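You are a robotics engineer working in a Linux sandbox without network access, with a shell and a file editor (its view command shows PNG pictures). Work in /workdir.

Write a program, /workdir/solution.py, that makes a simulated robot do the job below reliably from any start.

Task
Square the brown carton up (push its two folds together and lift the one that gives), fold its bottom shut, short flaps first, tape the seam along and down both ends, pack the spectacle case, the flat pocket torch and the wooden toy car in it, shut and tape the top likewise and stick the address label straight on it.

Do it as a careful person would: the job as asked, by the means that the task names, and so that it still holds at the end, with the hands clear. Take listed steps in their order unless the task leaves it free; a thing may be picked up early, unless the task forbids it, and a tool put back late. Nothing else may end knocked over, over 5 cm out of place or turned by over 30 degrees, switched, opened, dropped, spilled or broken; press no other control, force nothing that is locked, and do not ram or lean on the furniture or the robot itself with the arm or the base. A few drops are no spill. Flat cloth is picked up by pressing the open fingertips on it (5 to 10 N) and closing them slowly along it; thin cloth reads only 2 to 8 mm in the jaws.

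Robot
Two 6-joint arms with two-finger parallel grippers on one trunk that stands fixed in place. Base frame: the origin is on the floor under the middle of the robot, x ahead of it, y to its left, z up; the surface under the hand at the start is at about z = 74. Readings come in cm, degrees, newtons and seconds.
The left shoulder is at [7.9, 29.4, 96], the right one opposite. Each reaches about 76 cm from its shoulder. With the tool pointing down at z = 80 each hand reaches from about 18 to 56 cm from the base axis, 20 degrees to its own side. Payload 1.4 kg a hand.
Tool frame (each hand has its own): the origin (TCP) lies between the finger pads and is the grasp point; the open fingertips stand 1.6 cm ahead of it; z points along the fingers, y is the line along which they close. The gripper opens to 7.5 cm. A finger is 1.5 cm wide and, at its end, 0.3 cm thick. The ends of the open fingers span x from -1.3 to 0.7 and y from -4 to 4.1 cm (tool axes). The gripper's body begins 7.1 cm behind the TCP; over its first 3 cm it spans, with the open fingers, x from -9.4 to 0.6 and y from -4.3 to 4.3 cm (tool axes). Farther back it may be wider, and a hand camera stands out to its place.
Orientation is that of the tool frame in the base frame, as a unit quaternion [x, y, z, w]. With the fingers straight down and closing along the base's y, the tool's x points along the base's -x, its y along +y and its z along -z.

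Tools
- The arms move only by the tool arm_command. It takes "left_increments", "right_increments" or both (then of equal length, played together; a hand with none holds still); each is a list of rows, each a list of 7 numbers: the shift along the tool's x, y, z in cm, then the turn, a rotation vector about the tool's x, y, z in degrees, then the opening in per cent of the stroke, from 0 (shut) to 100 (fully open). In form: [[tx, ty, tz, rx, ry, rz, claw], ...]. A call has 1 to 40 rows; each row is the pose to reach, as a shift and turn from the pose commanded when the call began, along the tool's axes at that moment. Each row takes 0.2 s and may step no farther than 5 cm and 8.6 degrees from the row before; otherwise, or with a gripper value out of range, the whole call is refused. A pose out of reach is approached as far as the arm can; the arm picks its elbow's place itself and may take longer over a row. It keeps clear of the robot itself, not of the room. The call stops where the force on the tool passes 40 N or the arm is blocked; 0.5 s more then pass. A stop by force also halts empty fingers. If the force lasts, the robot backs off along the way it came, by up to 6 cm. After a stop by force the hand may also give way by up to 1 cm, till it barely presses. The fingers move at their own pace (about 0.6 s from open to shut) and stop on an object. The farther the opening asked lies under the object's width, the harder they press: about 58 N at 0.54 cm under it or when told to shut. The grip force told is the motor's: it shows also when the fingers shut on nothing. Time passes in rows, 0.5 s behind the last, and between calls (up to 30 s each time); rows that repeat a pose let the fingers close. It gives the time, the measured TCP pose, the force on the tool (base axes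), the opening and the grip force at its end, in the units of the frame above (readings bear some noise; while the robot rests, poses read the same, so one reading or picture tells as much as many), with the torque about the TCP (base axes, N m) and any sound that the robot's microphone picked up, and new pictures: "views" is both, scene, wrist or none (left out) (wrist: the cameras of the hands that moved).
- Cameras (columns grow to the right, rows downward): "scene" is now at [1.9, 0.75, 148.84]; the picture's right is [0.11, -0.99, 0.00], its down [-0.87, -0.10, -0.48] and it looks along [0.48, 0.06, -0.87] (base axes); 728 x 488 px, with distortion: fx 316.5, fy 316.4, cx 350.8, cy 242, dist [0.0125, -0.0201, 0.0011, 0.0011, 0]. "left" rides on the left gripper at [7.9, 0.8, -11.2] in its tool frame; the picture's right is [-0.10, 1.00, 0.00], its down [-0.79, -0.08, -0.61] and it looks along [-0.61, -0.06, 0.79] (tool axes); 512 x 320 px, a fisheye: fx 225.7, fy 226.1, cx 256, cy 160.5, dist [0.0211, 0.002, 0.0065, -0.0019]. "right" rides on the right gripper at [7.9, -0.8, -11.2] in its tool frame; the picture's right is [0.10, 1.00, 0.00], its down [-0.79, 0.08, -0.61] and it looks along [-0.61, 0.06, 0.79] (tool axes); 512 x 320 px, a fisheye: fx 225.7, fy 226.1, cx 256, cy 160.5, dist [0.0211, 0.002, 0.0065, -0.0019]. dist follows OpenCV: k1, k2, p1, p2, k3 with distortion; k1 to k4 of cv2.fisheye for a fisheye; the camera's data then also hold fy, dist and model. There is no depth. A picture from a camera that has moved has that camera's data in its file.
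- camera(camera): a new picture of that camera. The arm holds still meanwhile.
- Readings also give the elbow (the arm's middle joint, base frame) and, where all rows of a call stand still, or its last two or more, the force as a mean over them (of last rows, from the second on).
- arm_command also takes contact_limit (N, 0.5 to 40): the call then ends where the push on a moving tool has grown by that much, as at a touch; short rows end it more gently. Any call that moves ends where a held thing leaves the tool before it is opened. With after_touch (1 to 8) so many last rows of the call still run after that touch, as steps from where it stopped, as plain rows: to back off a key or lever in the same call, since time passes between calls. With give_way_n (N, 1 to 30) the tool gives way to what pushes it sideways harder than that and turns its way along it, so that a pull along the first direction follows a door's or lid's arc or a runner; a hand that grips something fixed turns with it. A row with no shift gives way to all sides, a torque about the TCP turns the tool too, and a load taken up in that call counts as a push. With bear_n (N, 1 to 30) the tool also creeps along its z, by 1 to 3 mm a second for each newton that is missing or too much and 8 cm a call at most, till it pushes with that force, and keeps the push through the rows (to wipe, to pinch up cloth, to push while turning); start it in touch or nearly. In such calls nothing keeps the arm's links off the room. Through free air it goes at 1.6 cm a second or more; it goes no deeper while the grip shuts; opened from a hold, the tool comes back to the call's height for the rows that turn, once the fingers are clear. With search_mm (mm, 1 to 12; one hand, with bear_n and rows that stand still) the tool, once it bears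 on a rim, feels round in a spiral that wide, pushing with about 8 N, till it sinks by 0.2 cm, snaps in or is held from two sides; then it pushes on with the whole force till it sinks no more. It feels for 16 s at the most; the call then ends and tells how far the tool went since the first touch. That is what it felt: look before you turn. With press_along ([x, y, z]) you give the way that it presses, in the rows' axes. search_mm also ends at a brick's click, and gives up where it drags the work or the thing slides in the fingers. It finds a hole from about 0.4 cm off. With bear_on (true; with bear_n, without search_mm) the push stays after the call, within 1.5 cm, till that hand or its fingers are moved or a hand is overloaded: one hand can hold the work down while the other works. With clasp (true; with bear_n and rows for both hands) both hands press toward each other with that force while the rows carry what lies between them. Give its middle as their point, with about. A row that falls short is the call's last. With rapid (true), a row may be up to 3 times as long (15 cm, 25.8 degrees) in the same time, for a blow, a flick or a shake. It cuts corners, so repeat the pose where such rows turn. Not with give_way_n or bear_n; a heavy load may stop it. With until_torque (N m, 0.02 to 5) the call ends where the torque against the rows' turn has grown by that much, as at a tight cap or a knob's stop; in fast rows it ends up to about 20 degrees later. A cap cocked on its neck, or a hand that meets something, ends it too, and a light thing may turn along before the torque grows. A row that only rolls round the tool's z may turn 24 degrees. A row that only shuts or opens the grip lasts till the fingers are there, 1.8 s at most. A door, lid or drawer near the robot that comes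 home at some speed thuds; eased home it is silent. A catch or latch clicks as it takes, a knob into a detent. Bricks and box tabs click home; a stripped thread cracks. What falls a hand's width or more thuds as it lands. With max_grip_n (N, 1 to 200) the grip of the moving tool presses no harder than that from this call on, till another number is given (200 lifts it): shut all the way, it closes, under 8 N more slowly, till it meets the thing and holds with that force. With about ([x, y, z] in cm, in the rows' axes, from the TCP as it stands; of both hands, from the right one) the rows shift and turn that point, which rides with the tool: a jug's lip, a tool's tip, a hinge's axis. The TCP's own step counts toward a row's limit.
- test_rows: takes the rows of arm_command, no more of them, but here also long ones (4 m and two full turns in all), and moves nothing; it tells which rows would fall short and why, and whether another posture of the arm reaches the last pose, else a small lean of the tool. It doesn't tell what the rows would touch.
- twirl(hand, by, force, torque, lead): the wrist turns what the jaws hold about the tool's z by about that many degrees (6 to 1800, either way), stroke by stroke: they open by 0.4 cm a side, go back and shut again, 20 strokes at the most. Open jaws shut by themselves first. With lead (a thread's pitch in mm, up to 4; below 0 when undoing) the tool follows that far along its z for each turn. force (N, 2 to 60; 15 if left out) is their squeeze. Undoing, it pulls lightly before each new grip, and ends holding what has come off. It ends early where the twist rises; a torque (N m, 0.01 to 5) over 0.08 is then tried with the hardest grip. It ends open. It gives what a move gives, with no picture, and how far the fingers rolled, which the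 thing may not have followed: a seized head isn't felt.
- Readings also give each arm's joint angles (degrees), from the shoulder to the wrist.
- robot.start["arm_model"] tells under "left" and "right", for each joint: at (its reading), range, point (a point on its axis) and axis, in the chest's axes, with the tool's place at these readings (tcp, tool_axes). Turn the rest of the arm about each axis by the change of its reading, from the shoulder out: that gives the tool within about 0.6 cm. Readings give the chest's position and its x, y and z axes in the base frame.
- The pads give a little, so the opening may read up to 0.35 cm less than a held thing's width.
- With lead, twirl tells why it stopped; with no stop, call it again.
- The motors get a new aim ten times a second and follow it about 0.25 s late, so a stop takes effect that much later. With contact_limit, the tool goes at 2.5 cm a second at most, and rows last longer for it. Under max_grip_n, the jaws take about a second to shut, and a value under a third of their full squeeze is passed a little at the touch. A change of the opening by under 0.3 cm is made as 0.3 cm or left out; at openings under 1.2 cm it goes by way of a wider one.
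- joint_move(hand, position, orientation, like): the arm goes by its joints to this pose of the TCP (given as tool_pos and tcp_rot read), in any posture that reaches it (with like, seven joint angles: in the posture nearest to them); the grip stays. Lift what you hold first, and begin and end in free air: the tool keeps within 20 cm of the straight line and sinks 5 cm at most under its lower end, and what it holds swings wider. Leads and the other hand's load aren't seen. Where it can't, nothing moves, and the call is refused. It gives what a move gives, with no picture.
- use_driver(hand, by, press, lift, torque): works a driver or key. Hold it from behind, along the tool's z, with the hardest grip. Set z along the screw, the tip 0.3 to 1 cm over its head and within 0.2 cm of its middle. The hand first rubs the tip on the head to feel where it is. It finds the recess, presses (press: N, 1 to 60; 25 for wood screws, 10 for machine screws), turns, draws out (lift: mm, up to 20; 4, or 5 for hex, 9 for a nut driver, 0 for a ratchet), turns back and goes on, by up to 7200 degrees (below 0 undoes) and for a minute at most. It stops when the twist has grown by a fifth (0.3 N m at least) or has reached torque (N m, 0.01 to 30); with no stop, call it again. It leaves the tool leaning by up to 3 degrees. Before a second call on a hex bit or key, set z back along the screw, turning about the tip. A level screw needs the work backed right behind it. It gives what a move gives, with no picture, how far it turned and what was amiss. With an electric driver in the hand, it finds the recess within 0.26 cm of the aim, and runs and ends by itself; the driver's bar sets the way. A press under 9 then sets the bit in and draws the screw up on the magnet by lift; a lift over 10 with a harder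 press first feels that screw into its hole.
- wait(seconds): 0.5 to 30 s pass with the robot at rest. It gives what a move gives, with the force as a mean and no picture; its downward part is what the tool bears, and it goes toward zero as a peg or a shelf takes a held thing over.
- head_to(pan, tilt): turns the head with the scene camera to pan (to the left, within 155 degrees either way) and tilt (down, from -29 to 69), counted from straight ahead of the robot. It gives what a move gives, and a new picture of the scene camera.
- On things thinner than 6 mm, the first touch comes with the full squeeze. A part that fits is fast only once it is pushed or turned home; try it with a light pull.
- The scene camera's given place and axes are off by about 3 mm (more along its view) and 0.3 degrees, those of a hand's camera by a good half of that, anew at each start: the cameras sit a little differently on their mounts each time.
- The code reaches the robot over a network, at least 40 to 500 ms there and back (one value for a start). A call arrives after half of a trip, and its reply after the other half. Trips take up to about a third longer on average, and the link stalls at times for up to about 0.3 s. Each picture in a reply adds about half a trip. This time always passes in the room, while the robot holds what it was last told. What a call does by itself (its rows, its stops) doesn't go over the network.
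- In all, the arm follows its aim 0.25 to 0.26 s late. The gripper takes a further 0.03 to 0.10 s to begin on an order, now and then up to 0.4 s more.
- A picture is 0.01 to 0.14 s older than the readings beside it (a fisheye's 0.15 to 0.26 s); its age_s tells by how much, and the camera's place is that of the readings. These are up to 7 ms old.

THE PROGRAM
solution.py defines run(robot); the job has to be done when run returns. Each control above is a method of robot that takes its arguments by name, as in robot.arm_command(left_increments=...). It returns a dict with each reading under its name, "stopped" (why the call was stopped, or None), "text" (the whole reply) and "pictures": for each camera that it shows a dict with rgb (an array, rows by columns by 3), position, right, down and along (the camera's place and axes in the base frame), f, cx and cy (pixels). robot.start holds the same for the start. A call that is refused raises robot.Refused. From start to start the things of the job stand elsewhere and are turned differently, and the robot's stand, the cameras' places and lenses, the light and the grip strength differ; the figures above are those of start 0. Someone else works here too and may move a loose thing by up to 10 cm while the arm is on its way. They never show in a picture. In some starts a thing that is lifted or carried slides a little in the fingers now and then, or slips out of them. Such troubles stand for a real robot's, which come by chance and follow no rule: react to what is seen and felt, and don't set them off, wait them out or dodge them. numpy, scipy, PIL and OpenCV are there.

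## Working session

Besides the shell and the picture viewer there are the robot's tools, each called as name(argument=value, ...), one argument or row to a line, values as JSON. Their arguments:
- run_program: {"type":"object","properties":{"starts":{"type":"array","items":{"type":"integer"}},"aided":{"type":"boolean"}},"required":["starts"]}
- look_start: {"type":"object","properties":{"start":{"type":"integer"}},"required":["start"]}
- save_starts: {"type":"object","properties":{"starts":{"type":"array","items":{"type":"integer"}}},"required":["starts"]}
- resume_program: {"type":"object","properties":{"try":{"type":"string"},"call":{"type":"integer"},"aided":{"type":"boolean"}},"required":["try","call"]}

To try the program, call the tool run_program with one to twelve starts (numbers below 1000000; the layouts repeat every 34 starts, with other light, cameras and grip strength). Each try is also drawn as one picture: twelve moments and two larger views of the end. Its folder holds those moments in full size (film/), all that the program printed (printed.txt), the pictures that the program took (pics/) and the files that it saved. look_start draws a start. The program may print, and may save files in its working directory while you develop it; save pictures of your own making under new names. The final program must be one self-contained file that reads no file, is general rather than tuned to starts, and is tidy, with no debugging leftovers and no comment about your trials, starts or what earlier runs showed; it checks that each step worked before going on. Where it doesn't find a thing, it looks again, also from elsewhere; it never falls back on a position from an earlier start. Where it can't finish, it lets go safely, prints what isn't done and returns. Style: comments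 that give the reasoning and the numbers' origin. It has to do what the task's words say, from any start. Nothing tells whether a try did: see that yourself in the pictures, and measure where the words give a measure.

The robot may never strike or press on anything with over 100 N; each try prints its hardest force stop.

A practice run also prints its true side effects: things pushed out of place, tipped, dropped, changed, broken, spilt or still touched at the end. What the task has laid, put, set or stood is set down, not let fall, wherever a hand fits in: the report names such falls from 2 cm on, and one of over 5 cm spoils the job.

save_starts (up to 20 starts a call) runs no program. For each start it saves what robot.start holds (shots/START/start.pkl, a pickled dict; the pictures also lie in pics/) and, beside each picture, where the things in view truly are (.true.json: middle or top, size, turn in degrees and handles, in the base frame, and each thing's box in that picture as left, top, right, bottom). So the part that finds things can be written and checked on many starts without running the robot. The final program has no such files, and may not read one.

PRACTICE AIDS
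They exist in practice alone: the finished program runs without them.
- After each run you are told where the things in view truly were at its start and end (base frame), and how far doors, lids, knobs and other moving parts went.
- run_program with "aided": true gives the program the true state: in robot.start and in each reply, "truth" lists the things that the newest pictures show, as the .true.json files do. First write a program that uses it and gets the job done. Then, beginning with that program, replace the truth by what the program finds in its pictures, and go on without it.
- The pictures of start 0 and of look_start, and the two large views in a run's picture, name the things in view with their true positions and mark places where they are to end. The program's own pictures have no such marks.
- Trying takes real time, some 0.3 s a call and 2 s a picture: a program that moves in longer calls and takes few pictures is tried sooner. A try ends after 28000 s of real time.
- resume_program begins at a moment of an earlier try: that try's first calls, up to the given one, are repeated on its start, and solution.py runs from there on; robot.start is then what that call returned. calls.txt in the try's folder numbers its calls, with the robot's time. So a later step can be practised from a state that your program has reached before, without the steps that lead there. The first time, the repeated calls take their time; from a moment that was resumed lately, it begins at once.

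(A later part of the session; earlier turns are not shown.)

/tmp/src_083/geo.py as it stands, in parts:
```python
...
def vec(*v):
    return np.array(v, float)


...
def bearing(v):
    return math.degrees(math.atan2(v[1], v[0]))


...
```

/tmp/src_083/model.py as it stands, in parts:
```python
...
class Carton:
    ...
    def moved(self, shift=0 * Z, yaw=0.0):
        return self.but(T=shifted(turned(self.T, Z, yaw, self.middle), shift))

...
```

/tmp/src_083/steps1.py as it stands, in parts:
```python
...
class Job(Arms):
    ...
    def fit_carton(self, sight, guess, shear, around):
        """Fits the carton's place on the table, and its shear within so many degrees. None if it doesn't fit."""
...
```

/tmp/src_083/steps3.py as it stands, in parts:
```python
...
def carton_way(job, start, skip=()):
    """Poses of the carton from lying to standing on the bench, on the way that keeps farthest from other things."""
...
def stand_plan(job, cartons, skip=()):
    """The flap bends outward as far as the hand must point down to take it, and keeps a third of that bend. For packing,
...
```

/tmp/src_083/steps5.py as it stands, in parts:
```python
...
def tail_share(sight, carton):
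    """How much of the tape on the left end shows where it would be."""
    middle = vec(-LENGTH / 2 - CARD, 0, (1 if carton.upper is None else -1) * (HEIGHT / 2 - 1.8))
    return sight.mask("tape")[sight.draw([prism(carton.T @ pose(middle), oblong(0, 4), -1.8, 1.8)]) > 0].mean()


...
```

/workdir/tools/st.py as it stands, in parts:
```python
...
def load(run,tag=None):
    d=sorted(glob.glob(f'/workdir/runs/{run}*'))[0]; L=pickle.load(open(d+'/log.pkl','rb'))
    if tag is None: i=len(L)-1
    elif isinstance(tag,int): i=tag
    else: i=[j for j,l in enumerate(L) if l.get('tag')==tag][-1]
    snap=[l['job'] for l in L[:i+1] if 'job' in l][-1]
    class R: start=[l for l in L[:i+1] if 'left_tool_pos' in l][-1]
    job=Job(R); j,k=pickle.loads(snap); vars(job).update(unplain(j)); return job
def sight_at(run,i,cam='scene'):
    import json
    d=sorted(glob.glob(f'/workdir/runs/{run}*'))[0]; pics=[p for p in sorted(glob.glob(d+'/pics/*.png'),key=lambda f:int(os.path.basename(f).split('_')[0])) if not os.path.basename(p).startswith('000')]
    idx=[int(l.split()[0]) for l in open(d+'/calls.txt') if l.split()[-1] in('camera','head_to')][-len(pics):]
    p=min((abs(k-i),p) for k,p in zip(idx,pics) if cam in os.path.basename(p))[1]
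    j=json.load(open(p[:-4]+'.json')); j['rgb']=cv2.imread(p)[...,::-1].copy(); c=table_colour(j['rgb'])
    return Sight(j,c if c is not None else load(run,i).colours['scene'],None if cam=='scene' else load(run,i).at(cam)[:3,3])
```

```bash
cd /workdir; cat src/model.py
```

```text
# ---------------------------------------------------------------- shapes
TABLE = 74.0
TIP = vec(-0.3, 0, 1.6)  # middle of the finger ends in the tool frame


class Block:
    """A box in the room: the pose of its middle and its half sizes."""

    def __init__(self, T, size):
        self.T, self.half = T, np.asarray(size, float) / 2

    def distance(self, pts):
        d = np.abs((pts - self.T[:3, 3]) @ self.T[:3, :3]) - self.half
        return np.linalg.norm(np.maximum(d, 0), axis=-1) + np.minimum(d.max(-1), 0)

    def balls(self, radius=1.5):
        """Balls that roughly fill the block."""
        radius = min(radius, *self.half)
        rows = [np.linspace(radius - h, h - radius, int(np.ceil(h / 2))) if h > 2 else [0] for h in self.half]
        middles = apply(self.T, list(itertools.product(*rows)))
        return np.column_stack([middles, np.full(len(middles), radius)])


def filled(blocks):
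    return np.vstack([block.balls() for block in blocks])


# The stand with the plate that carries the arms, and the mast of the head. They are measured in the scene picture;
# the robot keeps another 1.8 cm round the stand.
TRUNK = [Block(pose([4.3, 0, 71.3]), (24, 86, 40)), Block(pose([-3, 0, 120]), (8, 8, 62))]

# Balls round a shoulder and the upper arm that stands on it.
SHOULDER = {hand: np.array([[*(BASE[hand] + up * Z), 6.0] for up in (0, 7)]) for hand in HANDS}

# Balls (x, y, z, radius) that cover a finger, with y counted from its pad, and the rest of a hand.
FINGER = np.array([[0.3, 0.15, 1.35, 0.25], [-1, 0.15, 1.35, 0.25], [0.1, 0.5, -1.5, 0.5], [-3.1, 0.5, -1.5, 0.5],
                   [-1.5, 0.5, -1.5, 0.5], *([x, 0.7, -3.1, 0.7] for x in (-0.1, -1.9, -3.7, -5.5)),
                   *([x, 1.0, -4.8, 1.0] for x in (-0.3, -2.3, -4.4, -6.4)), [-8.4, 1.0, -5.2, 1.0]])
FINGER_ENDS = [i + first for first in (0, len(FINGER)) for i in range(3)]
PALM = np.array([[x, y, -8.3, 1.4] for x in (-0.6, -4.4, -8.2) for y in (-3.1, 0, 3.1)]
                + [[-4.4, 0, -12.5, 3.6], [-4.4, 0, -16.6, 4.0], [3, 0, -11.8, 1.0], [8.2, 0, -11.8, 2.4]])


def balls(hand, q, opening=0.0):
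    """Balls that cover the hand and the arm, in the base frame."""
    T, joints = chain(hand, q)
    finger = FINGER + vec(0, opening / 2, 0, 0)
    local = np.vstack([finger, finger * vec(1, -1, 1, 1), PALM])
    shoulder, elbow, wrist = joints[:3]
    motor = joints[3] + 7 * rot(Z, q[0]) @ rot(Y, sum(q[1:4])) @ Z
    arm = [[*motor, 3.3], [*wrist, 4.5], [*elbow, 5.5]] + [[*(elbow + (wrist - elbow) * t), 4.5] for t in (0.25, 0.5, 0.75)]
    arm += [[*(shoulder + (elbow - shoulder) * t), 4.0] for t in (0.5, 0.75)]
    return np.vstack([np.column_stack([apply(T, local[:, :3]), local[:, 3]]), arm])


def room(b, blocks):
    """Least distance between balls and blocks."""
    return min([(k.distance(b[:, :3]) - b[:, 3]).min() for k in blocks], default=99.0)


def apart(a, b):
    """Least distance between two sets of balls."""
    return (np.linalg.norm(a[:, None, :3] - b[None, :, :3], axis=-1) - a[:, None, 3] - b[None, :, 3]).min()


def between(a, b):
    """Room between two arms, less what the robot itself keeps: 1.5 cm, and 4.8 round an elbow and a square forearm.

    The last 49 balls are the arm's own; any before them cover what it holds, of which the robot knows nothing.
    """
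    kept = np.full((len(a), len(b)), 1.5)
    kept[-6:-2] = kept[:, -6:-2] = 3.3
    kept[-6:-2, -49:] = kept[-49:, -6:-2] = 4.8
    return (np.linalg.norm(a[:, None, :3] - b[None, :, :3], axis=-1) - a[:, None, 3] - b[None, :, 3] - kept).min()


def own_room(hand, b):
    """Distance of the hand and forearm from the trunk and the other shoulder, and of the hand from the arm's own shoulder
    and upper arm. The forearm's square edges stand out of its balls."""
    own = np.vstack([b[-2:], [[*BASE[hand], 6.0]]])
    return min(room(b[:-2], TRUNK), room(b[-5:-2], TRUNK) - 1.8, apart(b[:-6], own), apart(b[:-2], SHOULDER[other(hand)]))


# The carton's inner sizes, the length of its flaps and the card's thickness. The creases of the
# short flaps lie one card lower than those of the long ones, which are to lie on top.
LENGTH, WIDTH, HEIGHT, FLAP, CARD = 22.0, 16.0, 10.1, 8.0, 0.35


class Carton:
    """The carton: x runs along the seam and z toward the end that is worked on.

    Its sides are counted round z from +x on, so that 0 and 2 are the short ones. The flaps' angles
    are 0 when open and 90 when shut; None stands for an end that is taped or of no interest.
    """

    def __init__(self, T, shear=90, upper=(0, 0, 0, 0), lower=(0, 0, 0, 0)):
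        self.T, self.shear, self.upper, self.lower = T, shear, upper, lower
        self.middle, self.seam, self.axis = T[:3, 3], T[:3, 0], T[:3, 2]
        self.across = rot(self.axis, shear) @ self.seam

    def but(self, **changes):
        return Carton(**{**dict(T=self.T, shear=self.shear, upper=self.upper, lower=self.lower), **changes})

    def side(self, k):
        """Middle of a wall's inner face, the way along it, the way out of it, and its length."""
        sign = 1 if k < 2 else -1
        if k % 2:
            p, along, length = self.across * WIDTH / 2, -self.seam, LENGTH
        else:
            p, along, length = self.seam * LENGTH / 2, self.across, WIDTH
        return self.middle + sign * p, sign * along, sign * cross(along, self.axis), length

    def flap(self, k, angle, end=1):
        """Middle of a flap's crease, the way from there to its edge, and the way out of its outer face."""
        p, _, out, _ = self.side(k)
        up = end * self.axis
        crease = p + up * (HEIGHT / 2 - (0 if k % 2 else 0.4))
        return crease, up * cos(angle) - out * sin(angle), out * cos(angle) + up * sin(angle)

    def hinge(self, k, angle=None):
        """The frame of an upper flap: x runs along its crease, z from there toward its edge."""
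        crease, edge, face = self.flap(k, self.upper[k] if angle is None else angle)
        return pose(crease + CARD / 2 * face, frame(edge, x=self.side(k)[1]))

    def folded(self, k, angle):
        return self.but(upper=(*self.upper[:k], angle, *self.upper[k + 1:]))

    def on_flap(self, k, angle, reach, along=0.0, above=0.0):
        """A point on or above the outer face of an upper flap."""
        crease, edge, face = self.flap(k, angle)
        return crease + reach * edge + along * self.side(k)[1] + (CARD + above) * face

    def blocks(self, held=None):
        """The walls and the open flaps, without an upper flap that is held."""
        found = []
        for k in range(4):
            p, along, out, length = self.side(k)
            found.append(Block(pose(p + out * CARD / 2, frame(out, x=along)), (length, HEIGHT, CARD)))
            for end, angles in ((1, self.upper), (-1, self.lower)):
                if angles is not None and (end, k) != (1, held):
                    crease, edge, face = self.flap(k, angles[k], end)
                    middle = crease + edge * FLAP / 2 + face * CARD / 2
                    found.append(Block(pose(middle, frame(face, x=along)), (length, FLAP, CARD)))
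        return found

    def panels(self):
        """The corners of each wall, open flap and shut end."""
        found = []
        for k in range(4):
            p, along, out, length = self.side(k)
            ends = np.outer((-1, 1), along * length / 2)
            found.append(np.vstack([p + out * CARD + ends + e * self.axis * HEIGHT / 2 for e in (1, -1)]))
            for end, angles in ((1, self.upper), (-1, self.lower)):
                if angles is not None:
                    crease, edge, face = self.flap(k, angles[k], end)
                    found.append(np.vstack([crease + face * CARD + ends * 0.97 + r * edge for r in (0, FLAP)]))
        walls = np.vstack(found[::len(found) // 4])
        for end, angles in ((1, self.upper), (-1, self.lower)):
            if angles is None:
                found.append(walls[end * (walls - self.middle) @ self.axis > 0] + end * CARD * self.axis)
        return found

    def moved(self, shift=0 * Z, yaw=0.0):
        return self.but(T=shifted(turned(self.T, Z, yaw, self.middle), shift))

    def resting(self, above=0.0):
        """The same carton with its lowest point on the table, or so far above it."""
        return self.moved((TABLE + above - np.vstack(self.panels())[:, 2].min()) * Z)

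    def hull(self):
        """Solid blocks round the body and round the flaps of each end, for moves through free air."""
        found = [Block(self.T, (LENGTH + 2 * CARD + WIDTH * abs(cos(self.shear)), WIDTH + 2 * CARD, HEIGHT))]
        for end, angles in ((1, self.upper), (-1, self.lower)):
            if angles is not None:
                height = FLAP * max(0.05, max(cos(a) for a in angles))
                wider = 2 * FLAP * max(0, sin(-min(angles)))
                size = (2 * found[0].half[0] + wider, 2 * found[0].half[1] + wider, height)
                found.append(Block(self.T @ pose([0, 0, end * (HEIGHT + height) / 2]), size))
        return found
```

View /tmp/m.png

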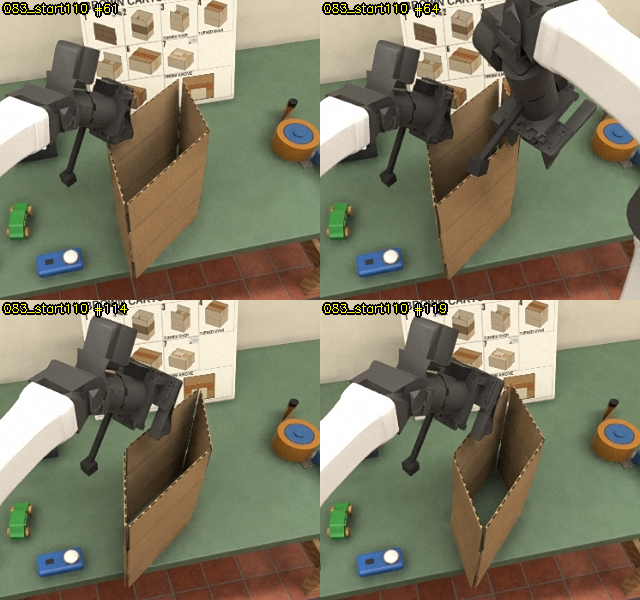

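```bash
cd /workdir; for d in runs/08[123]_start*; do echo -n "$(basename $d) "; grep -A1 -m1 "== stand_up" $d/printed.txt | tail -1 | sed 's/.*\] -\?[0-9]* \([0-9]*\) moved.*err/\1 err/' | cut -c1-70; done; cat src/dbg.py | sed -n 1,138p | grep -n "plan" 
```

```text
081_start39 081_start43 081_start46 081_start55 54 err [-0.2  1.9 -0.7] -6 true shear [57.6] tilt 91
081_start56 49 err [-0.7  1.9 -1. ] -6 true shear [53.1] tilt 94
081_start57 56 err [-0.6  2.5 -0.7] -8 true shear [58.5] tilt 92
081_start58 57 err [-0.   2.5 -1. ] -12 true shear [58.6] tilt 93
081_start59 55 err [ 0.   1.5 -0.8] -5 true shear [57.2] tilt 92
081_start60 56 err [-0.3 -0.1 -0.8] 0 true shear [57.2] tilt 93
081_start61 55 err [-0.   1.3 -1. ] -7 true shear [56.2] tilt 93
081_start62 57 err [ 0.   0.6 -0.4] 0 true shear [58.0] tilt 91
081_start63 55 err [-0.4  1.7 -1.4] -7 true shear [56.5] tilt 92
082_start64 55 err [-0.1  1.7 -0.5] -6 true shear [57.1] tilt 91
082_start65 58 err [ 0.1  0.1 -0.8] 0 true shear [58.7] tilt 92
082_start66 57 err [-0.1  2.1 -1.2] -10 true shear [59.0] tilt 94
082_start67 49 err [-1.1  2.1 -0.9] -5 true shear [52.6] tilt 93
082_start68 57 err [ 0.1  0.5 -0.2] -2 true shear [57.7] tilt 90
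082_start70 57 err [ 0.1  1.9 -0.7] -7 true shear [58.0] tilt 92
082_start71 59 err [-0.3  2.9 -1.5] -12 true shear [59.3] tilt 95
082_start74 57 err [ 0.1  0.9 -0.5] -1 true shear [58.5] tilt 91
082_start75 56 err [-0.7  2.6 -0.5] -10 true shear [60.0] tilt 91
082_start77 48 err [ 0.5 -0.4 -0.2] 0 true shear [48.1] tilt 90
082_start80 52 err [ 0.2  1.3 -0.9] -5 true shear [54.3] tilt 91
082_start90 65 err [ 1.1 -0.2 -0.5] -1 true shear [64.5] tilt 91
083_start100 59 err [-0.3  1.7 -1.2] -8 true shear [59.2] tilt 94
083_start102 60 err [-0.   0.2 -0.2] -1 true shear [61.4] tilt 90
083_start104 52 err [ 0.4  1.3 -0.7] -5 true shear [55.8] tilt 92
083_start105 61 err [ 0.3 -0.2 -0.7] 0 true shear [60.5] tilt 92
083_start108 59 err [ 0.6  0.7 -0.8] -2 true shear [60.5] tilt 93
083_start110 51 err [-1.7  1.9 -1.5] -6 true shear [55.2] tilt 96
083_start111 45 err [-1.2  1.4 -1. ] 0 true shear [45.2] tilt 95
083_start113 55 err [-0.8  2.3 -0.5] -7 true shear [58.3] tilt 91
083_start114 51 err [-0.5  1.3 -1.5] -2 true shear [51.9] tilt 94
083_start115 54 err [-0.4  2.7 -0.5] -9 true shear [57.7] tilt 91
083_start116 53 err [ 0.3 -0.2 -0.5] 2 true shear [54.2] tilt 92
083_start124 64 err [ 0.7  0.8 -0.4] -1 true shear [63.2] tilt 90
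73:def feasible(plan,what,least=-3.0):
74:    ways=plan.way.values() if isinstance(plan.way,dict) else [plan.way]
75:    if isinstance(plan.way,np.ndarray): return (print('  plan',round(float(plan.score),1),what,'()',plan.choice[0],plan.way[:2,3]) if VERBOSE or DRY or plan.score<0 or KEEP.get('plans') else 0) or _feasible(plan,what,least)
76:    if VERBOSE or DRY or plan.score<0 or KEEP.get('plans'): print('  plan',round(float(plan.score),1),what,tuple(plan.choice.values()) if isinstance(plan.choice,dict) else plan.choice,*[WHY.get(id(w),'--')[1] for w in ways])
77:    return _feasible(plan,what,least)
96:        if KEEP.get('plans'): see(job)
```

```bash
cd /workdir; grep -n "== tape_seam" -A28 runs/083_start116/printed.txt | cut -c1-130 | tail -24; ./py tools/lg.py 083_start116 340 362 | cut -c1-150; ./py tools/tr.py 083_start116 340 362 carton | awk '{k=$0; sub(/^[0-9]+ /,"",k); if(k!=p) print; p=k}'; sed -n 1,112p src/steps5.py
```

```text
82-== slide_to #341 t727 cpu40
83-   seen [ 45.5 -17.7  82.3] -44 90 moved [-0.  0.] err [ 0.  -0.3  0. ] 1 true shear [89.3] tilt 180
84-   seen [ 45.8 -17.2  82.3] -47 90 moved [0.3 0.5] err [ 0.1 -0.3  0. ] 0 true shear [89.3] tilt 180
85-   seen [ 45.8 -17.2  82.3] -47 90 moved [-0.  0.] err [ 0.1 -0.3  0. ] 0 true shear [89.3] tilt 180
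86-   seen [ 45.8 -17.2  82.3] -47 90 moved [ 0. -0.] err [ 0.1 -0.3  0. ] 0 true shear [89.3] tilt 180
87-   seen [ 45.9 -17.2  82.3] -46 90 moved [ 0.  -0.1] err [ 0.2 -0.3  0. ] 1 true shear [89.3] tilt 180
88-#364 t770 l [ 49.3 -18.3  99.3] e [-4.8 -1.3  8.7] 24 F [ 0. -0.  1.] w 0.0 stopped in row 20 (left hand): the held thing left 
89-   seen [ 53.9 -19.2  82.3] -48 84 moved [ 8.1 -2. ] err [-2.9 -2.6 -5. ] 3 true shear [] tilt 90
90-   seen [ 53.8 -19.3  82.3] -48 84 moved [-0.2 -0.1] err [-3.1 -2.7 -5. ] 3 true shear [89.3] tilt 90
91-   seen [ 54.9 -18.2  82.3] -49 84 moved [1.1 1. ] err [-3.1 -2.4 -5. ] 3 true shear [89.3] tilt 90
92-   seen [ 54.9 -18.3  82.3] -50 84 moved [ 0.  -0.1] err [-3.1 -2.4 -5. ] 2 true shear [89.3] tilt 90
93-   seen [ 55.4 -17.5  82.3] -49 84 moved [0.5 0.8] err [-3.1 -2.2 -5. ] 4 true shear [89.3] tilt 90
94-Trouble: cannot get hold of a flap
95-   at #385  ['turn_over:2695', 'stand_up:1883', 'grasp_flap:1815']
96-   seen [ 55.6 -17.6  82.3] -50 84 moved [ 0.1 -0.1] err [-3.  -2.3 -5. ] 3 true shear [] tilt 90
97-== take_stock #389 t820 cpu47
98-== slide_to #389 t820 cpu47
99-   seen [ 55.5 -17.8  82.3] -50 84 moved [-0.  -0.1] err [-3.  -2.4 -5. ] 3 true shear [89.3] tilt 90
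100-   seen [ 56.5 -16.8  82.3] -52 84 moved [1.  0.9] err [-3.1 -2.1 -5. ] 3 true shear [89.3] tilt 90
101-   seen [ 56.6 -16.9  82.3] -53 84 moved [ 0.1 -0.1] err [-3.  -2.2 -5. ] 2 true shear [89.3] tilt 90
102-   seen [ 57.2 -16.4  82.3] -55 84 moved [0.6 0.5] err [-3.1 -2.1 -5. ] 2 true shear [89.3] tilt 90
103-   seen [ 57.3 -16.4  82.3] -55 84 moved [ 0.1 -0. ] err [-3.  -2.1 -5. ] 2 true shear [89.3] tilt 90
104-   seen [ 57.8 -16.   82.3] -56 84 moved [0.5 0.4] err [-3. -2. -5.] 2 true shear [89.3] tilt 90
105-   seen [ 57.7 -16.   82.3] -55 84 moved [-0. -0.] err [-3. -2. -5.] 3 true shear [89.3] tilt 90
340 t727 r tip [  9.4 -54.2 102.3] lag [-0.   0.2 -0.1] az -80 p 80 y [1.  0.1 0. ] F [ 0. -2.  2.] w 0.0 
343 t739 l tip [ 34.6 -28.4  90.4] lag [0.1 0.  0.2] az -19 p 17 y [0.4 0.4 0.8] F [-0.  5. -0.] w 7.44 
344 t740 l tip [ 34.6 -28.5  90.5] lag [ 0.1 -0.   0.2] az -19 p 17 y [0.4 0.4 0.8] F [-1.  3.  1.] w 7.44 
346 t743 l tip [ 38.5 -24.3  93.3] lag [ 0.  -0.  -0.2] az -18 p 17 y [0.4 0.4 0.8] F [ 0. -3. -2.] w 7.44 
347 t744 l tip [ 38.5 -24.3  93.3] lag [ 0.  -0.  -0.2] az -18 p 17 y [0.4 0.4 0.8] F [ 1. -1. -1.] w 0.0 
348 t746 l tip [ 38.5 -24.2  93.4] lag [ 0.1  0.  -0.1] az -18 p 17 y [0.4 0.4 0.8] F [ 1. -3. -0.] w 7.44 
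349 t748 l tip [ 34.8 -28.6  90.4] lag [ 0.2 -0.1  0.2] az -19 p 17 y [0.4 0.4 0.8] F [-1.  6.  0.] w 7.44 
351 t749 l tip [ 33.9 -26.5  90.1] lag [ 0.3  0.1 -0.1] az -21 p 17 y [0.4 0.4 0.8] F [ 0. -4. -0.] w 7.44 
352 t750 l tip [ 33.9 -26.5  90.1] lag [ 0.3  0.1 -0.1] az -21 p 17 y [0.4 0.4 0.8] F [-0. -3. -0.] w 7.44 
354 t753 l tip [ 37.6 -22.7  93.7] lag [ 0.1  0.1 -0.2] az -22 p 16 y [0.4 0.4 0.8] F [-0. -2. -1.] w 7.44 
355 t754 l tip [ 37.6 -22.7  93.8] lag [ 0.   0.1 -0.1] az -22 p 17 y [0.4 0.4 0.8] F [-1.  1. -1.] w 0.0 
356 t756 l tip [ 37.6 -22.7  93.8] lag [ 0.1  0.1 -0.1] az -22 p 17 y [0.4 0.4 0.8] F [-0.  1. -0.] w 7.44 
357 t758 l tip [ 33.8 -26.6  90.5] lag [0.2 0.  0.3] az -22 p 16 y [0.4 0.4 0.8] F [-0. -2.  1.] w 7.44 
359 t760 l tip [ 35.1 -28.   90.6] lag [0.1 0.  0.3] az -15 p 14 y [0.3 0.3 0.9] F [-1. -1.  2.] w 7.44 
360 t761 l tip [ 35.2 -28.   90.5] lag [0.1 0.  0.3] az -15 p 14 y [0.3 0.3 0.9] F [-1.  0.  1.] w 7.44 
362 t764 l tip [ 38.8 -24.4  92.5] lag [ 0.   0.  -0.1] az -14 p 14 y [0.3 0.3 0.9] F [ 1. -4. -1.] w 7.44 
340 brown carton [45.5, -17.4, 90.5] -45.0 180
347 brown carton [45.7, -16.9, 90.5] -47.0 180


# ---------------------------------------------------------------- turning over
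# Between two finger ends the carton swings as on an axle. This point of the end walls is about level with its centre of
# mass and nearer, so that the carton comes to hang with its far wall down once it is lifted by 5.5 cm.
AXLE, LIFT = vec(0, -4.2, -1.6), 8.0
CLASP = 14  # N; the fingers hold on card with a seventh of their push, and the carton weighs 1 N


def laid_over(carton, shift, turn=90):
    """The carton after such a turn and a shift, seen from its open end."""
    T = turned(carton.T, carton.seam, -turn, apply(carton.T, AXLE)) @ pose(0 * Z, rot(X, 180))
    return Carton(T, carton.shear, carton.lower, carton.upper).moved(shift).resting()


def clasp_plan(job, shift, skip=()):
    """The hands only shift, for the carton slides out between finger ends that turn. They keep out of its swing, and
    touch it with a corner: a finger's end that lies flat on the wall would keep it from swinging."""
    carton = job.carton
    swing = Block(carton.T @ pose(AXLE + 4 * Z), (LENGTH + 2 * CARD, 28, 36))

    def way(hand, *slope):
        T, out = on_wall(carton, OUTWARD[hand] * X, AXLE, *slope), OUTWARD[hand] * carton.seam
        held = [T, shifted(T, LIFT * Z), shifted(T, shift + 0.8 * Z)]
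        if abs(T[:3, 0] @ out) > 0.36 and all(solve(hand, squeezing(hand, H, -CLASP * out))[1] > 2 for H in held):
            return [shifted(T, 3 * out), *held, shifted(held[-1], 4 * out + 2 * Z)]

    return choose_clasp(job, way, (0, 30, -30, -45, 60, -60, 150, -150, 180),
                        lambda pitch, inward, roll: 3 * max(0, 0.55 - abs(cos(roll)) * cos(inward)),
                        work=[[swing]] * 3 + [laid_over(carton, shift).blocks()] * 2, skip=["carton", *skip])


def rising(job, carton, floor=-99.0):
    """How well a lying carton can be stood up, were the loose things away, and balls round what that sweeps over.
    The carton may come to lie a little nearer to the robot than meant, where the left wrist meets the right shoulder."""
    cartons = carton_way(job, carton, LOOSE)
    spheres = np.vstack([filled(c.blocks()) for c in cartons[:-1]])
    score = min(room(spheres, job.others("carton", *LOOSE) + TRUNK) - 0.5, job.inside_edge([carton.middle]) - 7)
    if score <= floor:
        return score, spheres
    plan = stand_plan(job, carton_way(job, carton.moved(-1.5 * X), LOOSE), LOOSE)
    return min(score, plan.score + 0.5), np.vstack([spheres, *job.shapes("left", plan.way or [], 0)])


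def choose_lying_place(job, first=True):
    """How far to shift the carton so that it can be stood up again. Reserves the room."""
    best = (-99, None, None)
    for along, across in sorted(itertools.product((0, -4, 4, 8), (0, 4, 6, 8, 12)), key=lambda p: math.dist(p, (0, 7.1))):
        shift = along * job.carton.seam + across * job.carton.across
        score, spheres = rising(job, laid_over(job.carton, shift), best[0])
        if score > best[0]:
            plan = clasp_plan(job, shift, LOOSE)
            if plan.score > best[0]:
                swept = [b for hand, way in plan.way.items() for b in job.shapes(hand, way, 0)]
                best = (min(score, plan.score), shift, np.vstack([spheres, *swept]))
        if best[0] > 0.6:
            break
    if best[0] < 0 and differ(job.carton.T, job.carton.but(T=job.bench).resting().T, 2, 5) and first:
        slide_to(job, job.bench, 2, 5)
        return choose_lying_place(job, False)
    if best[1] is None:
        raise Failed("found no place to turn the carton over")
    job.reserve(best[2])
    return best[1]


def lay_ready(job):
    """Slides the lying carton to where it can be stood up, if it has come to lie badly."""
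    best = (stand_plan(job, carton_way(job, job.carton)).score + 0.7, job.carton)
    for x, y in sorted(itertools.product(range(43, 53, 3), range(-28, -11, 4)), key=lambda p: math.dist(p, (48, -19))):
        if best[0] < 0.2:
            carton = job.carton.moved(vec(x, y, 0) - job.carton.middle * (1, 1, 0), -58 - bearing(job.carton.seam))
            if room(filled(carton.hull()), job.others("carton")) > 1:
                best = max(best, (rising(job, carton, best[0])[0], carton), key=lambda entry: entry[0])
    slide_to(job, best[1].T, 2, 7)


def tail_share(sight, carton):
    """How much of the tape on the left end shows where it would be."""
    middle = vec(-LENGTH / 2 - CARD, 0, (1 if carton.upper is None else -1) * (HEIGHT / 2 - 1.8))
    return sight.mask("tape")[sight.draw([prism(carton.T @ pose(middle), oblong(0, 4), -1.8, 1.8)]) > 0].mean()


def see_which(job, *guesses):
    """Tells which way up the carton has come to rest. Its outlines are much alike, so the tape has the last word."""
    job.park(*HANDS)
    for head in HEAD_POSES[:3]:
        sight = job.look(head=head)
        fits = [job.fit_carton(sight, guess, 0, 7.5) for guess in guesses]
        shares = [tail_share(sight, carton) if carton else 0 for carton in fits]
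        if TRACE: print("   which", shares)
        if max(shares) > 0.3:
            return job.put_carton(fits[np.argmax(shares)])
    raise Failed("lost sight of the carton")


def lay_over(job):
    """Lifts the carton between the hands till it has swung round, and lays it on its far wall."""
    shift = choose_lying_place(job)
    make_room(job)
    carton = job.carton
    try:
        carried = carry_clasped(job, feasible(clasp_plan(job, shift), "clasp the carton").way, CLASP)
    except Stopped:
        carried = True
        for hand in HANDS:
            job.back_off(hand)
    if carried:
        job.blocks["carton"] += laid_over(carton, shift).hull()
        see_which(job, carton.moved(shift), laid_over(carton, shift), laid_over(carton, shift, 180))
    job.reserve()
```

```bash
cd /workdir; ./py tools/pic.py 083_start116 341 345 350 358 -c 2 -s 1; cat tools/st.py | head -50; sed -n 112,135p src/steps5.py
```

```text
# exec(open('tools/st.py').read()); job=load('063','lay_gun_down')
import pickle,glob
exec(open('/workdir/solution.py').read().split("RESUME='")[0].split("RESUME=b")[0])
def load(run,tag=None):
    d=sorted(glob.glob(f'/workdir/runs/{run}*'))[0]; L=pickle.load(open(d+'/log.pkl','rb'))
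    if tag is None: i=len(L)-1
    elif isinstance(tag,int): i=tag
    else: i=[j for j,l in enumerate(L) if l.get('tag')==tag][-1]
    snap=[l['job'] for l in L[:i+1] if 'job' in l][-1]
    class R: start=[l for l in L[:i+1] if 'left_tool_pos' in l][-1]
    job=Job(R); j,k=pickle.loads(snap); vars(job).update(unplain(j)); return job
def sight_at(run,i,cam='scene'):
    import json
    d=sorted(glob.glob(f'/workdir/runs/{run}*'))[0]; pics=[p for p in sorted(glob.glob(d+'/pics/*.png'),key=lambda f:int(os.path.basename(f).split('_')[0])) if not os.path.basename(p).startswith('000')]
    idx=[int(l.split()[0]) for l in open(d+'/calls.txt') if l.split()[-1] in('camera','head_to')][-len(pics):]
    p=min((abs(k-i),p) for k,p in zip(idx,pics) if cam in os.path.basename(p))[1]
    j=json.load(open(p[:-4]+'.json')); j['rgb']=cv2.imread(p)[...,::-1].copy(); c=table_colour(j['rgb'])
    return Sight(j,c if c is not None else load(run,i).colours['scene'],None if cam=='scene' else load(run,i).at(cam)[:3,3])


def turn_over(job):
    """A quarter turn between the hands, and another one by a flap."""
    for _ in range(6):
        if job.carton.upper is None:
            lay_over(job)
    if job.carton.upper is None:
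        raise Failed("the carton did not swing over")
    if job.carton.axis[2] < 0.5:
        lay_ready(job)
    stand_up(job)
    if job.pinching("left"):
        steer(job, "left")
    else:
        slide_to(job, job.bench, 3, 7)
    spread_long_flaps(job)


# ---------------------------------------------------------------- packing
def in_carton(carton, along, across, height, tilt=0.0):
    """The hand pointing down into the carton with its camera toward the left end and its finger ends at that height over
    the bottom. It is 20.2 cm long, so it fits no other way. A tilt takes the finger ends toward the far wall."""
    p = carton.middle + along * carton.seam + across * carton.across + (height - HEIGHT / 2) * Z
```

View /tmp/m.png

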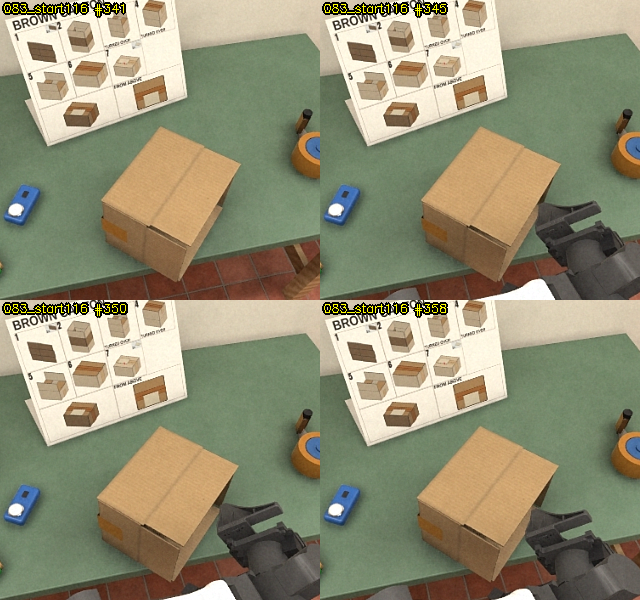

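```bash
cd /workdir; sed -n 1,125p src/see.py
```

```text
# ---------------------------------------------------------------- seeing
# Colours as log(red / green) and log(blue / green), less those of the table. That cancels the
# light and the camera's cast: what is left varies by about 0.03.
TINTS = {"table": (0, 0), "card": (0.4, -0.16), "tape": (0.6, -0.5), "red": (0.98, 0.28), "blue": (-0.22, 0.55),
         "lime": (-0.6, -0.5), "grey": (0.17, 0.17), "floor": (0.7, 0)}


def log_colours(rgb):
    c = np.log(cv2.GaussianBlur(rgb, (0, 0), 0.8).astype(np.float32) + 4)
    return np.dstack([c[..., 0] - c[..., 1], c[..., 2] - c[..., 1], c[..., 1]])


def table_colour(rgb):
    """The colour of the dull green table, or None if hardly any of it shows."""
    c = log_colours(rgb)
    green = (np.abs(c[..., 0] + 0.18) < 0.15) & (np.abs(c[..., 1] + 0.3) < 0.2)
    return np.median(c[green], 0) if green.mean() > 0.03 else None


def corners(block):
    return apply(block.T, np.array(list(itertools.product((-1, 1), repeat=3))) * block.half)


def prism(T, outline, low, high):
    """The points of an outline in the xy plane of T, at two heights."""
    return apply(T, [[x, y, z] for x, y in outline for z in (low, high)])


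def oblong(length, width, round_by=0.0):
    return [(i * (length / 2 - a), j * (width / 2 - b)) for i in (-1, 1) for j in (-1, 1)
            for a, b in ((round_by, 0), (0, round_by))]


def circle(x, y, radius):
    return [(x + radius * cos(a), y + radius * sin(a)) for a in range(0, 360, 20)]


def lying(x, y, yaw):
    return pose([x, y, TABLE], rot(Z, yaw))


def grown(mask, by):
    return cv2.dilate(mask.astype(np.uint8), cv2.getStructuringElement(cv2.MORPH_ELLIPSE, (2 * by + 1,) * 2)) > 0


class Sight(View):
    """A view whose pixels are sorted by colour. Things are found by fitting their outlines to these."""

    def __init__(self, pic, table, tcp=None):
        super().__init__(pic)
        self.tcp = tcp  # of the hand that carries the camera
        c = log_colours(self.rgb) - table
        self.light = c[..., 2]
        self.kinds = np.argmin([np.hypot(c[..., 0] - a, c[..., 1] - b) for a, b in TINTS.values()], 0)
        # The fingers are so dark that their tint means nothing.
        self.kinds[self.light < -2.0] = list(TINTS).index("grey")

    def mask(self, *names):
        return np.isin(self.kinds, [list(TINTS).index(name) for name in names])

    def draw(self, solids, window=None, zoom=1):
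        """The silhouette of convex solids, each given by its points, within a window (x, y, width, height)."""
        x, y, w, h = window or (0, 0, *self.kinds.shape[::-1])
        canvas = np.zeros((h * zoom, w * zoom), np.uint8)
        px = ((self.project(np.vstack(solids)) - (x, y) + 0.5) * zoom - 0.5) * 16
        for part in np.split(px.round().astype(np.int32), np.cumsum([len(s) for s in solids])[:-1]):
            cv2.fillConvexPoly(canvas, cv2.convexHull(part), 1, shift=4)
        return canvas

    def behind(self, spheres, margin=1.5):
        """The pixels that these balls may cover."""
        cube = np.array([unit(d) for d in itertools.product((-1, 0, 1), repeat=3) if any(d)])
        ahead = [b for b in spheres if (b[:3] - self.T[:3, 3]) @ self.T[:3, 2] > b[3] + margin]
        return self.draw([b[:3] + (b[3] + margin) * cube for b in ahead]) > 0 if ahead else self.kinds < 0

    def blobs(self, mask, z, least):
        """The middles, on the level z, of the three largest patches that cover at least so many square cm."""
        _, _, stats, middles = cv2.connectedComponentsWithStats(mask.astype(np.uint8))
        found = []
        for i in 1 + np.argsort(-stats[1:, 4])[:3]:
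            p = self.on_plane(middles[i], z * Z)[0]
            if stats[i, 4] * (np.linalg.norm(p - self.T[:3, 3]) / self.K[0, 0]) ** 2 > least:
                found.append(p)
        return found

    def fit(self, score, solids, starts, spread):
        """The parameters whose silhouette gathers the most score (1 for the thing, -1 against it, 0 unknown).

        The search begins at the best of the starts; what the picture leaves open stays there. Also gives
        the shares of the silhouette that speak for it and against it.
        """
        score, spread = score.astype(np.float32), np.asarray(spread, float)
        start = np.asarray(max(starts, key=lambda p: score[self.draw(solids(*p)) > 0].sum()), float)
        window = cv2.boundingRect(grown(self.draw(solids(*start)), 25).astype(np.uint8))
        x, y, w, h = window
        if not w:
            return start, 0.0, 1.0
        zoom = 3 if w * h < 12000 else 2
        fine = cv2.resize(score[y:y + h, x:x + w], None, fx=zoom, fy=zoom)

        def loss(p):
            inside = self.draw(solids(*p), window, zoom)
            return 5 * np.sum(((p - start) / spread) ** 2) - cv2.mean(fine, inside)[0] * cv2.countNonZero(inside) / zoom**2

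        best = start
        for size in (1, -0.5, 0.25):
            simplex = np.vstack([best, best + np.diag(spread * size)])
            options = dict(initial_simplex=simplex, xatol=0.05, fatol=0.5, maxfev=70 * len(start))
            best = minimize(loss, best, method="Nelder-Mead", options=options).x
        inside = fine[self.draw(solids(*best), window, zoom) > 0]
        return (best, np.mean(inside > 0.5), np.mean(inside < -0.5)) if len(inside) else (start, 0.0, 1.0)

    def search(self, score, solids, seeds, yaws, least, long=False):
        """The pose on the table of a thing whose solids(pose) lie round one of the seeds, or None.

        A hand is tilted by some degrees against its reading. To its camera the table then seems tilted, which would
        misplace a long thing by 3 cm if it were not fitted too.
        """
        def seen(x, y, yaw, *tilt):
            T = lying(x, y, yaw)
            return solids(pose(self.tcp, from_rotvec([*tilt, 0])) @ shifted(T, -self.tcp) if tilt else T)

        count = 5 if long and self.fisheye else 3
```

```bash
cd /workdir; cat > /tmp/t1.py <<'E'
exec(open('/workdir/tools/st.py').read())
TRACE=2
job=load('083_start116',341)
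c=job.carton; cartons=carton_way(job,c)
print(stand_plan(job,cartons)[:2])
L=pickle.load(open('/workdir/runs/083_start116/log.pkl','rb'))
for i in range(364,372): print(i,L[i].get('name'),L[i].get('tag'))
s=sight_at('083_start116',387)
job2=load('083_start116',389)
for g in (cartons[0],cartons[-1]):
  for around in (1.5,10):
    f=job2.fit_carton(s,g.moved(vec(8,0,0)) if around<2 else g,0,around)
    print(around, f and (f.middle.round(1),round(bearing(f.seam)),tail_share(s,f)))
cv2.imwrite('/tmp/m.png',s.rgb[...,::-1] if hasattr(s,'rgb') else s.pic['rgb'][...,::-1])
E
./py /tmp/t1.py
```

```text
(np.float64(1.0148765289788235), (35, 2, -60, 6.2))
364 None None
365 None None
366 None None
367 None None
368 None None
369 None None
370 None None
371 None None
      fit 0.93 0.02 0.012 0.028
1.5 (array([ 55.7, -17.9,  82.4]), -49, np.float64(0.0))
      fit 0.93 0.02 0.010 0.029
10 (array([ 55.6, -17.8,  82.4]), -48, np.float64(0.0))
      fit 0.94 0.01 0.000 0.021
1.5 (array([ 51.7, -19.7,  79.4]), -53, np.float64(0.9051094890510949))
      fit 0.94 0.01 0.000 0.021
10 (array([ 51.7, -19.7,  79.4]), -53, np.float64(0.9051094890510949))
```

```bash
cd /workdir; grep -n "== stand_up" -A75 runs/083_start111/printed.txt | cut -c1-150 | grep -v "^.*seen.*moved \[ *-\?0\.[0-2]\? *-\?0\.[0-2]\? *\]" | head -60
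```

```text
16:== stand_up #155 t388 cpu160
17-   seen [ 40.9 -19.4  87. ] -66 45 moved [0.  0.4] err [-1.2  1.4 -1. ] 0 true shear [45.2] tilt 95
18-   seen [ 41.1 -20.2  87. ] -67 45 moved [ 0.2 -0.7] err [-0.8  0.9 -1. ] -1 true shear [45.3] tilt 94
19-   seen [ 42.  -28.8  87. ] -63 92 moved [ 1.  -2.6] err [ 0.2 -0.1 -0. ] 0 true shear [90.4] tilt 90
20-== set_square #170 t435 cpu162
21-== moved tape gun #182 t462 cpu163
23-   clasp 2.6 lacking 8.7 nearer 0.0 give 0.12
24-   clasp 2.6 lacking 8.2 nearer 0.7 give 0.12
25-   clasp 2.6 lacking 8.8 nearer 1.4 give 0.12
26-   clasp 2.6 lacking 8.3 nearer 2.1 give 0.12
27-   clasp 2.6 lacking 8.1 nearer 2.8 give 0.12
28-   carton not seen
29-Trouble: lost sight of the carton
30-   at #199  ['shut_end:2337', 'slide_to:2048', 'see_again:1772']
31-   seen [ 42.8 -25.3  87. ] -43 61 moved [1.8 1. ] err [ 0.1  0.3 -0. ] 0 true shear [] tilt 90
32-== take_stock #203 t517 cpu167
34-   clasp 0.6 lacking 9.2 nearer 0.0 give 0.15
35-   clasp 0.6 lacking 9.0 nearer 0.7 give 0.15
36-   clasp 0.6 lacking 8.1 nearer 1.4 give 0.15
37-   clasp 0.6 lacking 7.8 nearer 2.1 give 0.15
38-   clasp 0.6 lacking 8.2 nearer 2.8 give 0.15
39-   seen [ 41.6 -27.2  87. ] -54 61 moved [ 0.6 -1. ] err [-0.   0.4 -0. ] 0 true shear [62.3] tilt 90
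41-   clasp 2.0 lacking 8.3 nearer 0.0 give 0.14
42-   clasp 2.0 lacking 8.5 nearer 0.7 give 0.14
43-   clasp 2.0 lacking 6.8 nearer 1.4 give 0.14
44-   clasp 2.0 lacking 7.7 nearer 2.1 give 0.14
45-   clasp 2.0 lacking 7.8 nearer 2.8 give 0.14
46-   seen [ 42.5 -25.6  87. ] -51 61 moved [1.5 0.7] err [ 0.1  0.2 -0. ] 0 true shear [61.2] tilt 90
48-   clasp 2.0 lacking 7.8 nearer 0.0 give 0.21
49-   clasp 2.0 lacking 7.5 nearer 0.7 give 0.21
50-   clasp 2.0 lacking 7.6 nearer 1.4 give 0.21
51-   clasp 2.0 lacking 8.2 nearer 2.1 give 0.21
52-   clasp 2.0 lacking 8.8 nearer 2.8 give 0.21
53-   seen [ 39.8 -26.   87. ] -42 61 moved [-1.2  0.2] err [-0.1  0.1 -0. ] 0 true shear [60.8] tilt 90
55-   clasp 1.9 lacking 8.0 nearer 0.0 give 0.21
56-   clasp 1.9 lacking 8.6 nearer 0.7 give 0.21
57-   clasp 1.9 lacking 8.7 nearer 1.4 give 0.21
58-   clasp 1.9 lacking 8.3 nearer 2.1 give 0.21
59-   clasp 1.9 lacking 7.8 nearer 2.8 give 0.21
60-   seen [ 40.1 -26.2  87. ] -51 61 moved [-0.9  0. ] err [ 0.3 -0.2 -0. ] -1 true shear [58.2] tilt 90
62-   clasp 1.8 lacking 7.8 nearer 0.0 give 0.21
63-   clasp 1.8 lacking 7.9 nearer 0.7 give 0.21
64-   clasp 1.8 lacking 7.7 nearer 1.4 give 0.21
65-   clasp 1.8 lacking 8.7 nearer 2.1 give 0.21
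66-   clasp 1.8 lacking 8.3 nearer 2.8 give 0.21
67-   seen [ 39.9 -26.1  87. ] -58 61 moved [-1.1  0.2] err [ 0.3 -0.1 -0. ] -1 true shear [58.7] tilt 90
68-== slide_to #263 t664 cpu175
69-  plan -0.3 bend a short flap (45, -3, 20, 1) r work9/ball40@5=0.7
71-== bend_short_flap #274 t705 cpu176
72-   seen [ 42. -25.  87.] -71 74 moved [2.  1.1] err [ 0.3 -0.  -0. ] 0 true shear [73.1] tilt 90
74-== iron_short_flap #281 t734 cpu177
75-   seen [ 42.6 -23.6  87. ] -79 90 moved [0.6 1.4] err [ 0.2  0.  -0. ] -1 true shear [87.6] tilt 90
77-== bend_short_flap #292 t768 cpu177
78-   seen [ 42.8 -22.5  87. ] -72 86 moved [0.2 1.1] err [ 0.   0.3 -0. ] 0 true shear [86.1] tilt 90
79-  plan -0.3 press a short flap (8, 5) r q3=87@0=0.1
81-== iron_short_flap #300 t799 cpu178
82-   seen [ 42.8 -21.6  87. ] -75 90 moved [0.  0.9] err [ 0.3 -0.1 -0. ] -1 true shear [86.8] tilt 90
84-   seen [ 43.5 -21.8  87. ] -74 90 moved [ 0.8 -0.3] err [ 0.3 -0.4 -0.2] 0 true shear [84.3] tilt 90
85-   seen [ 41.6 -26.5  87. ] -67 90 moved [ 0.6 -0.2] err [ 0.7 -0.5 -0.2] -1 true shear [84.9] tilt 88
86-== spread_near_flap #318 t845 cpu180
```

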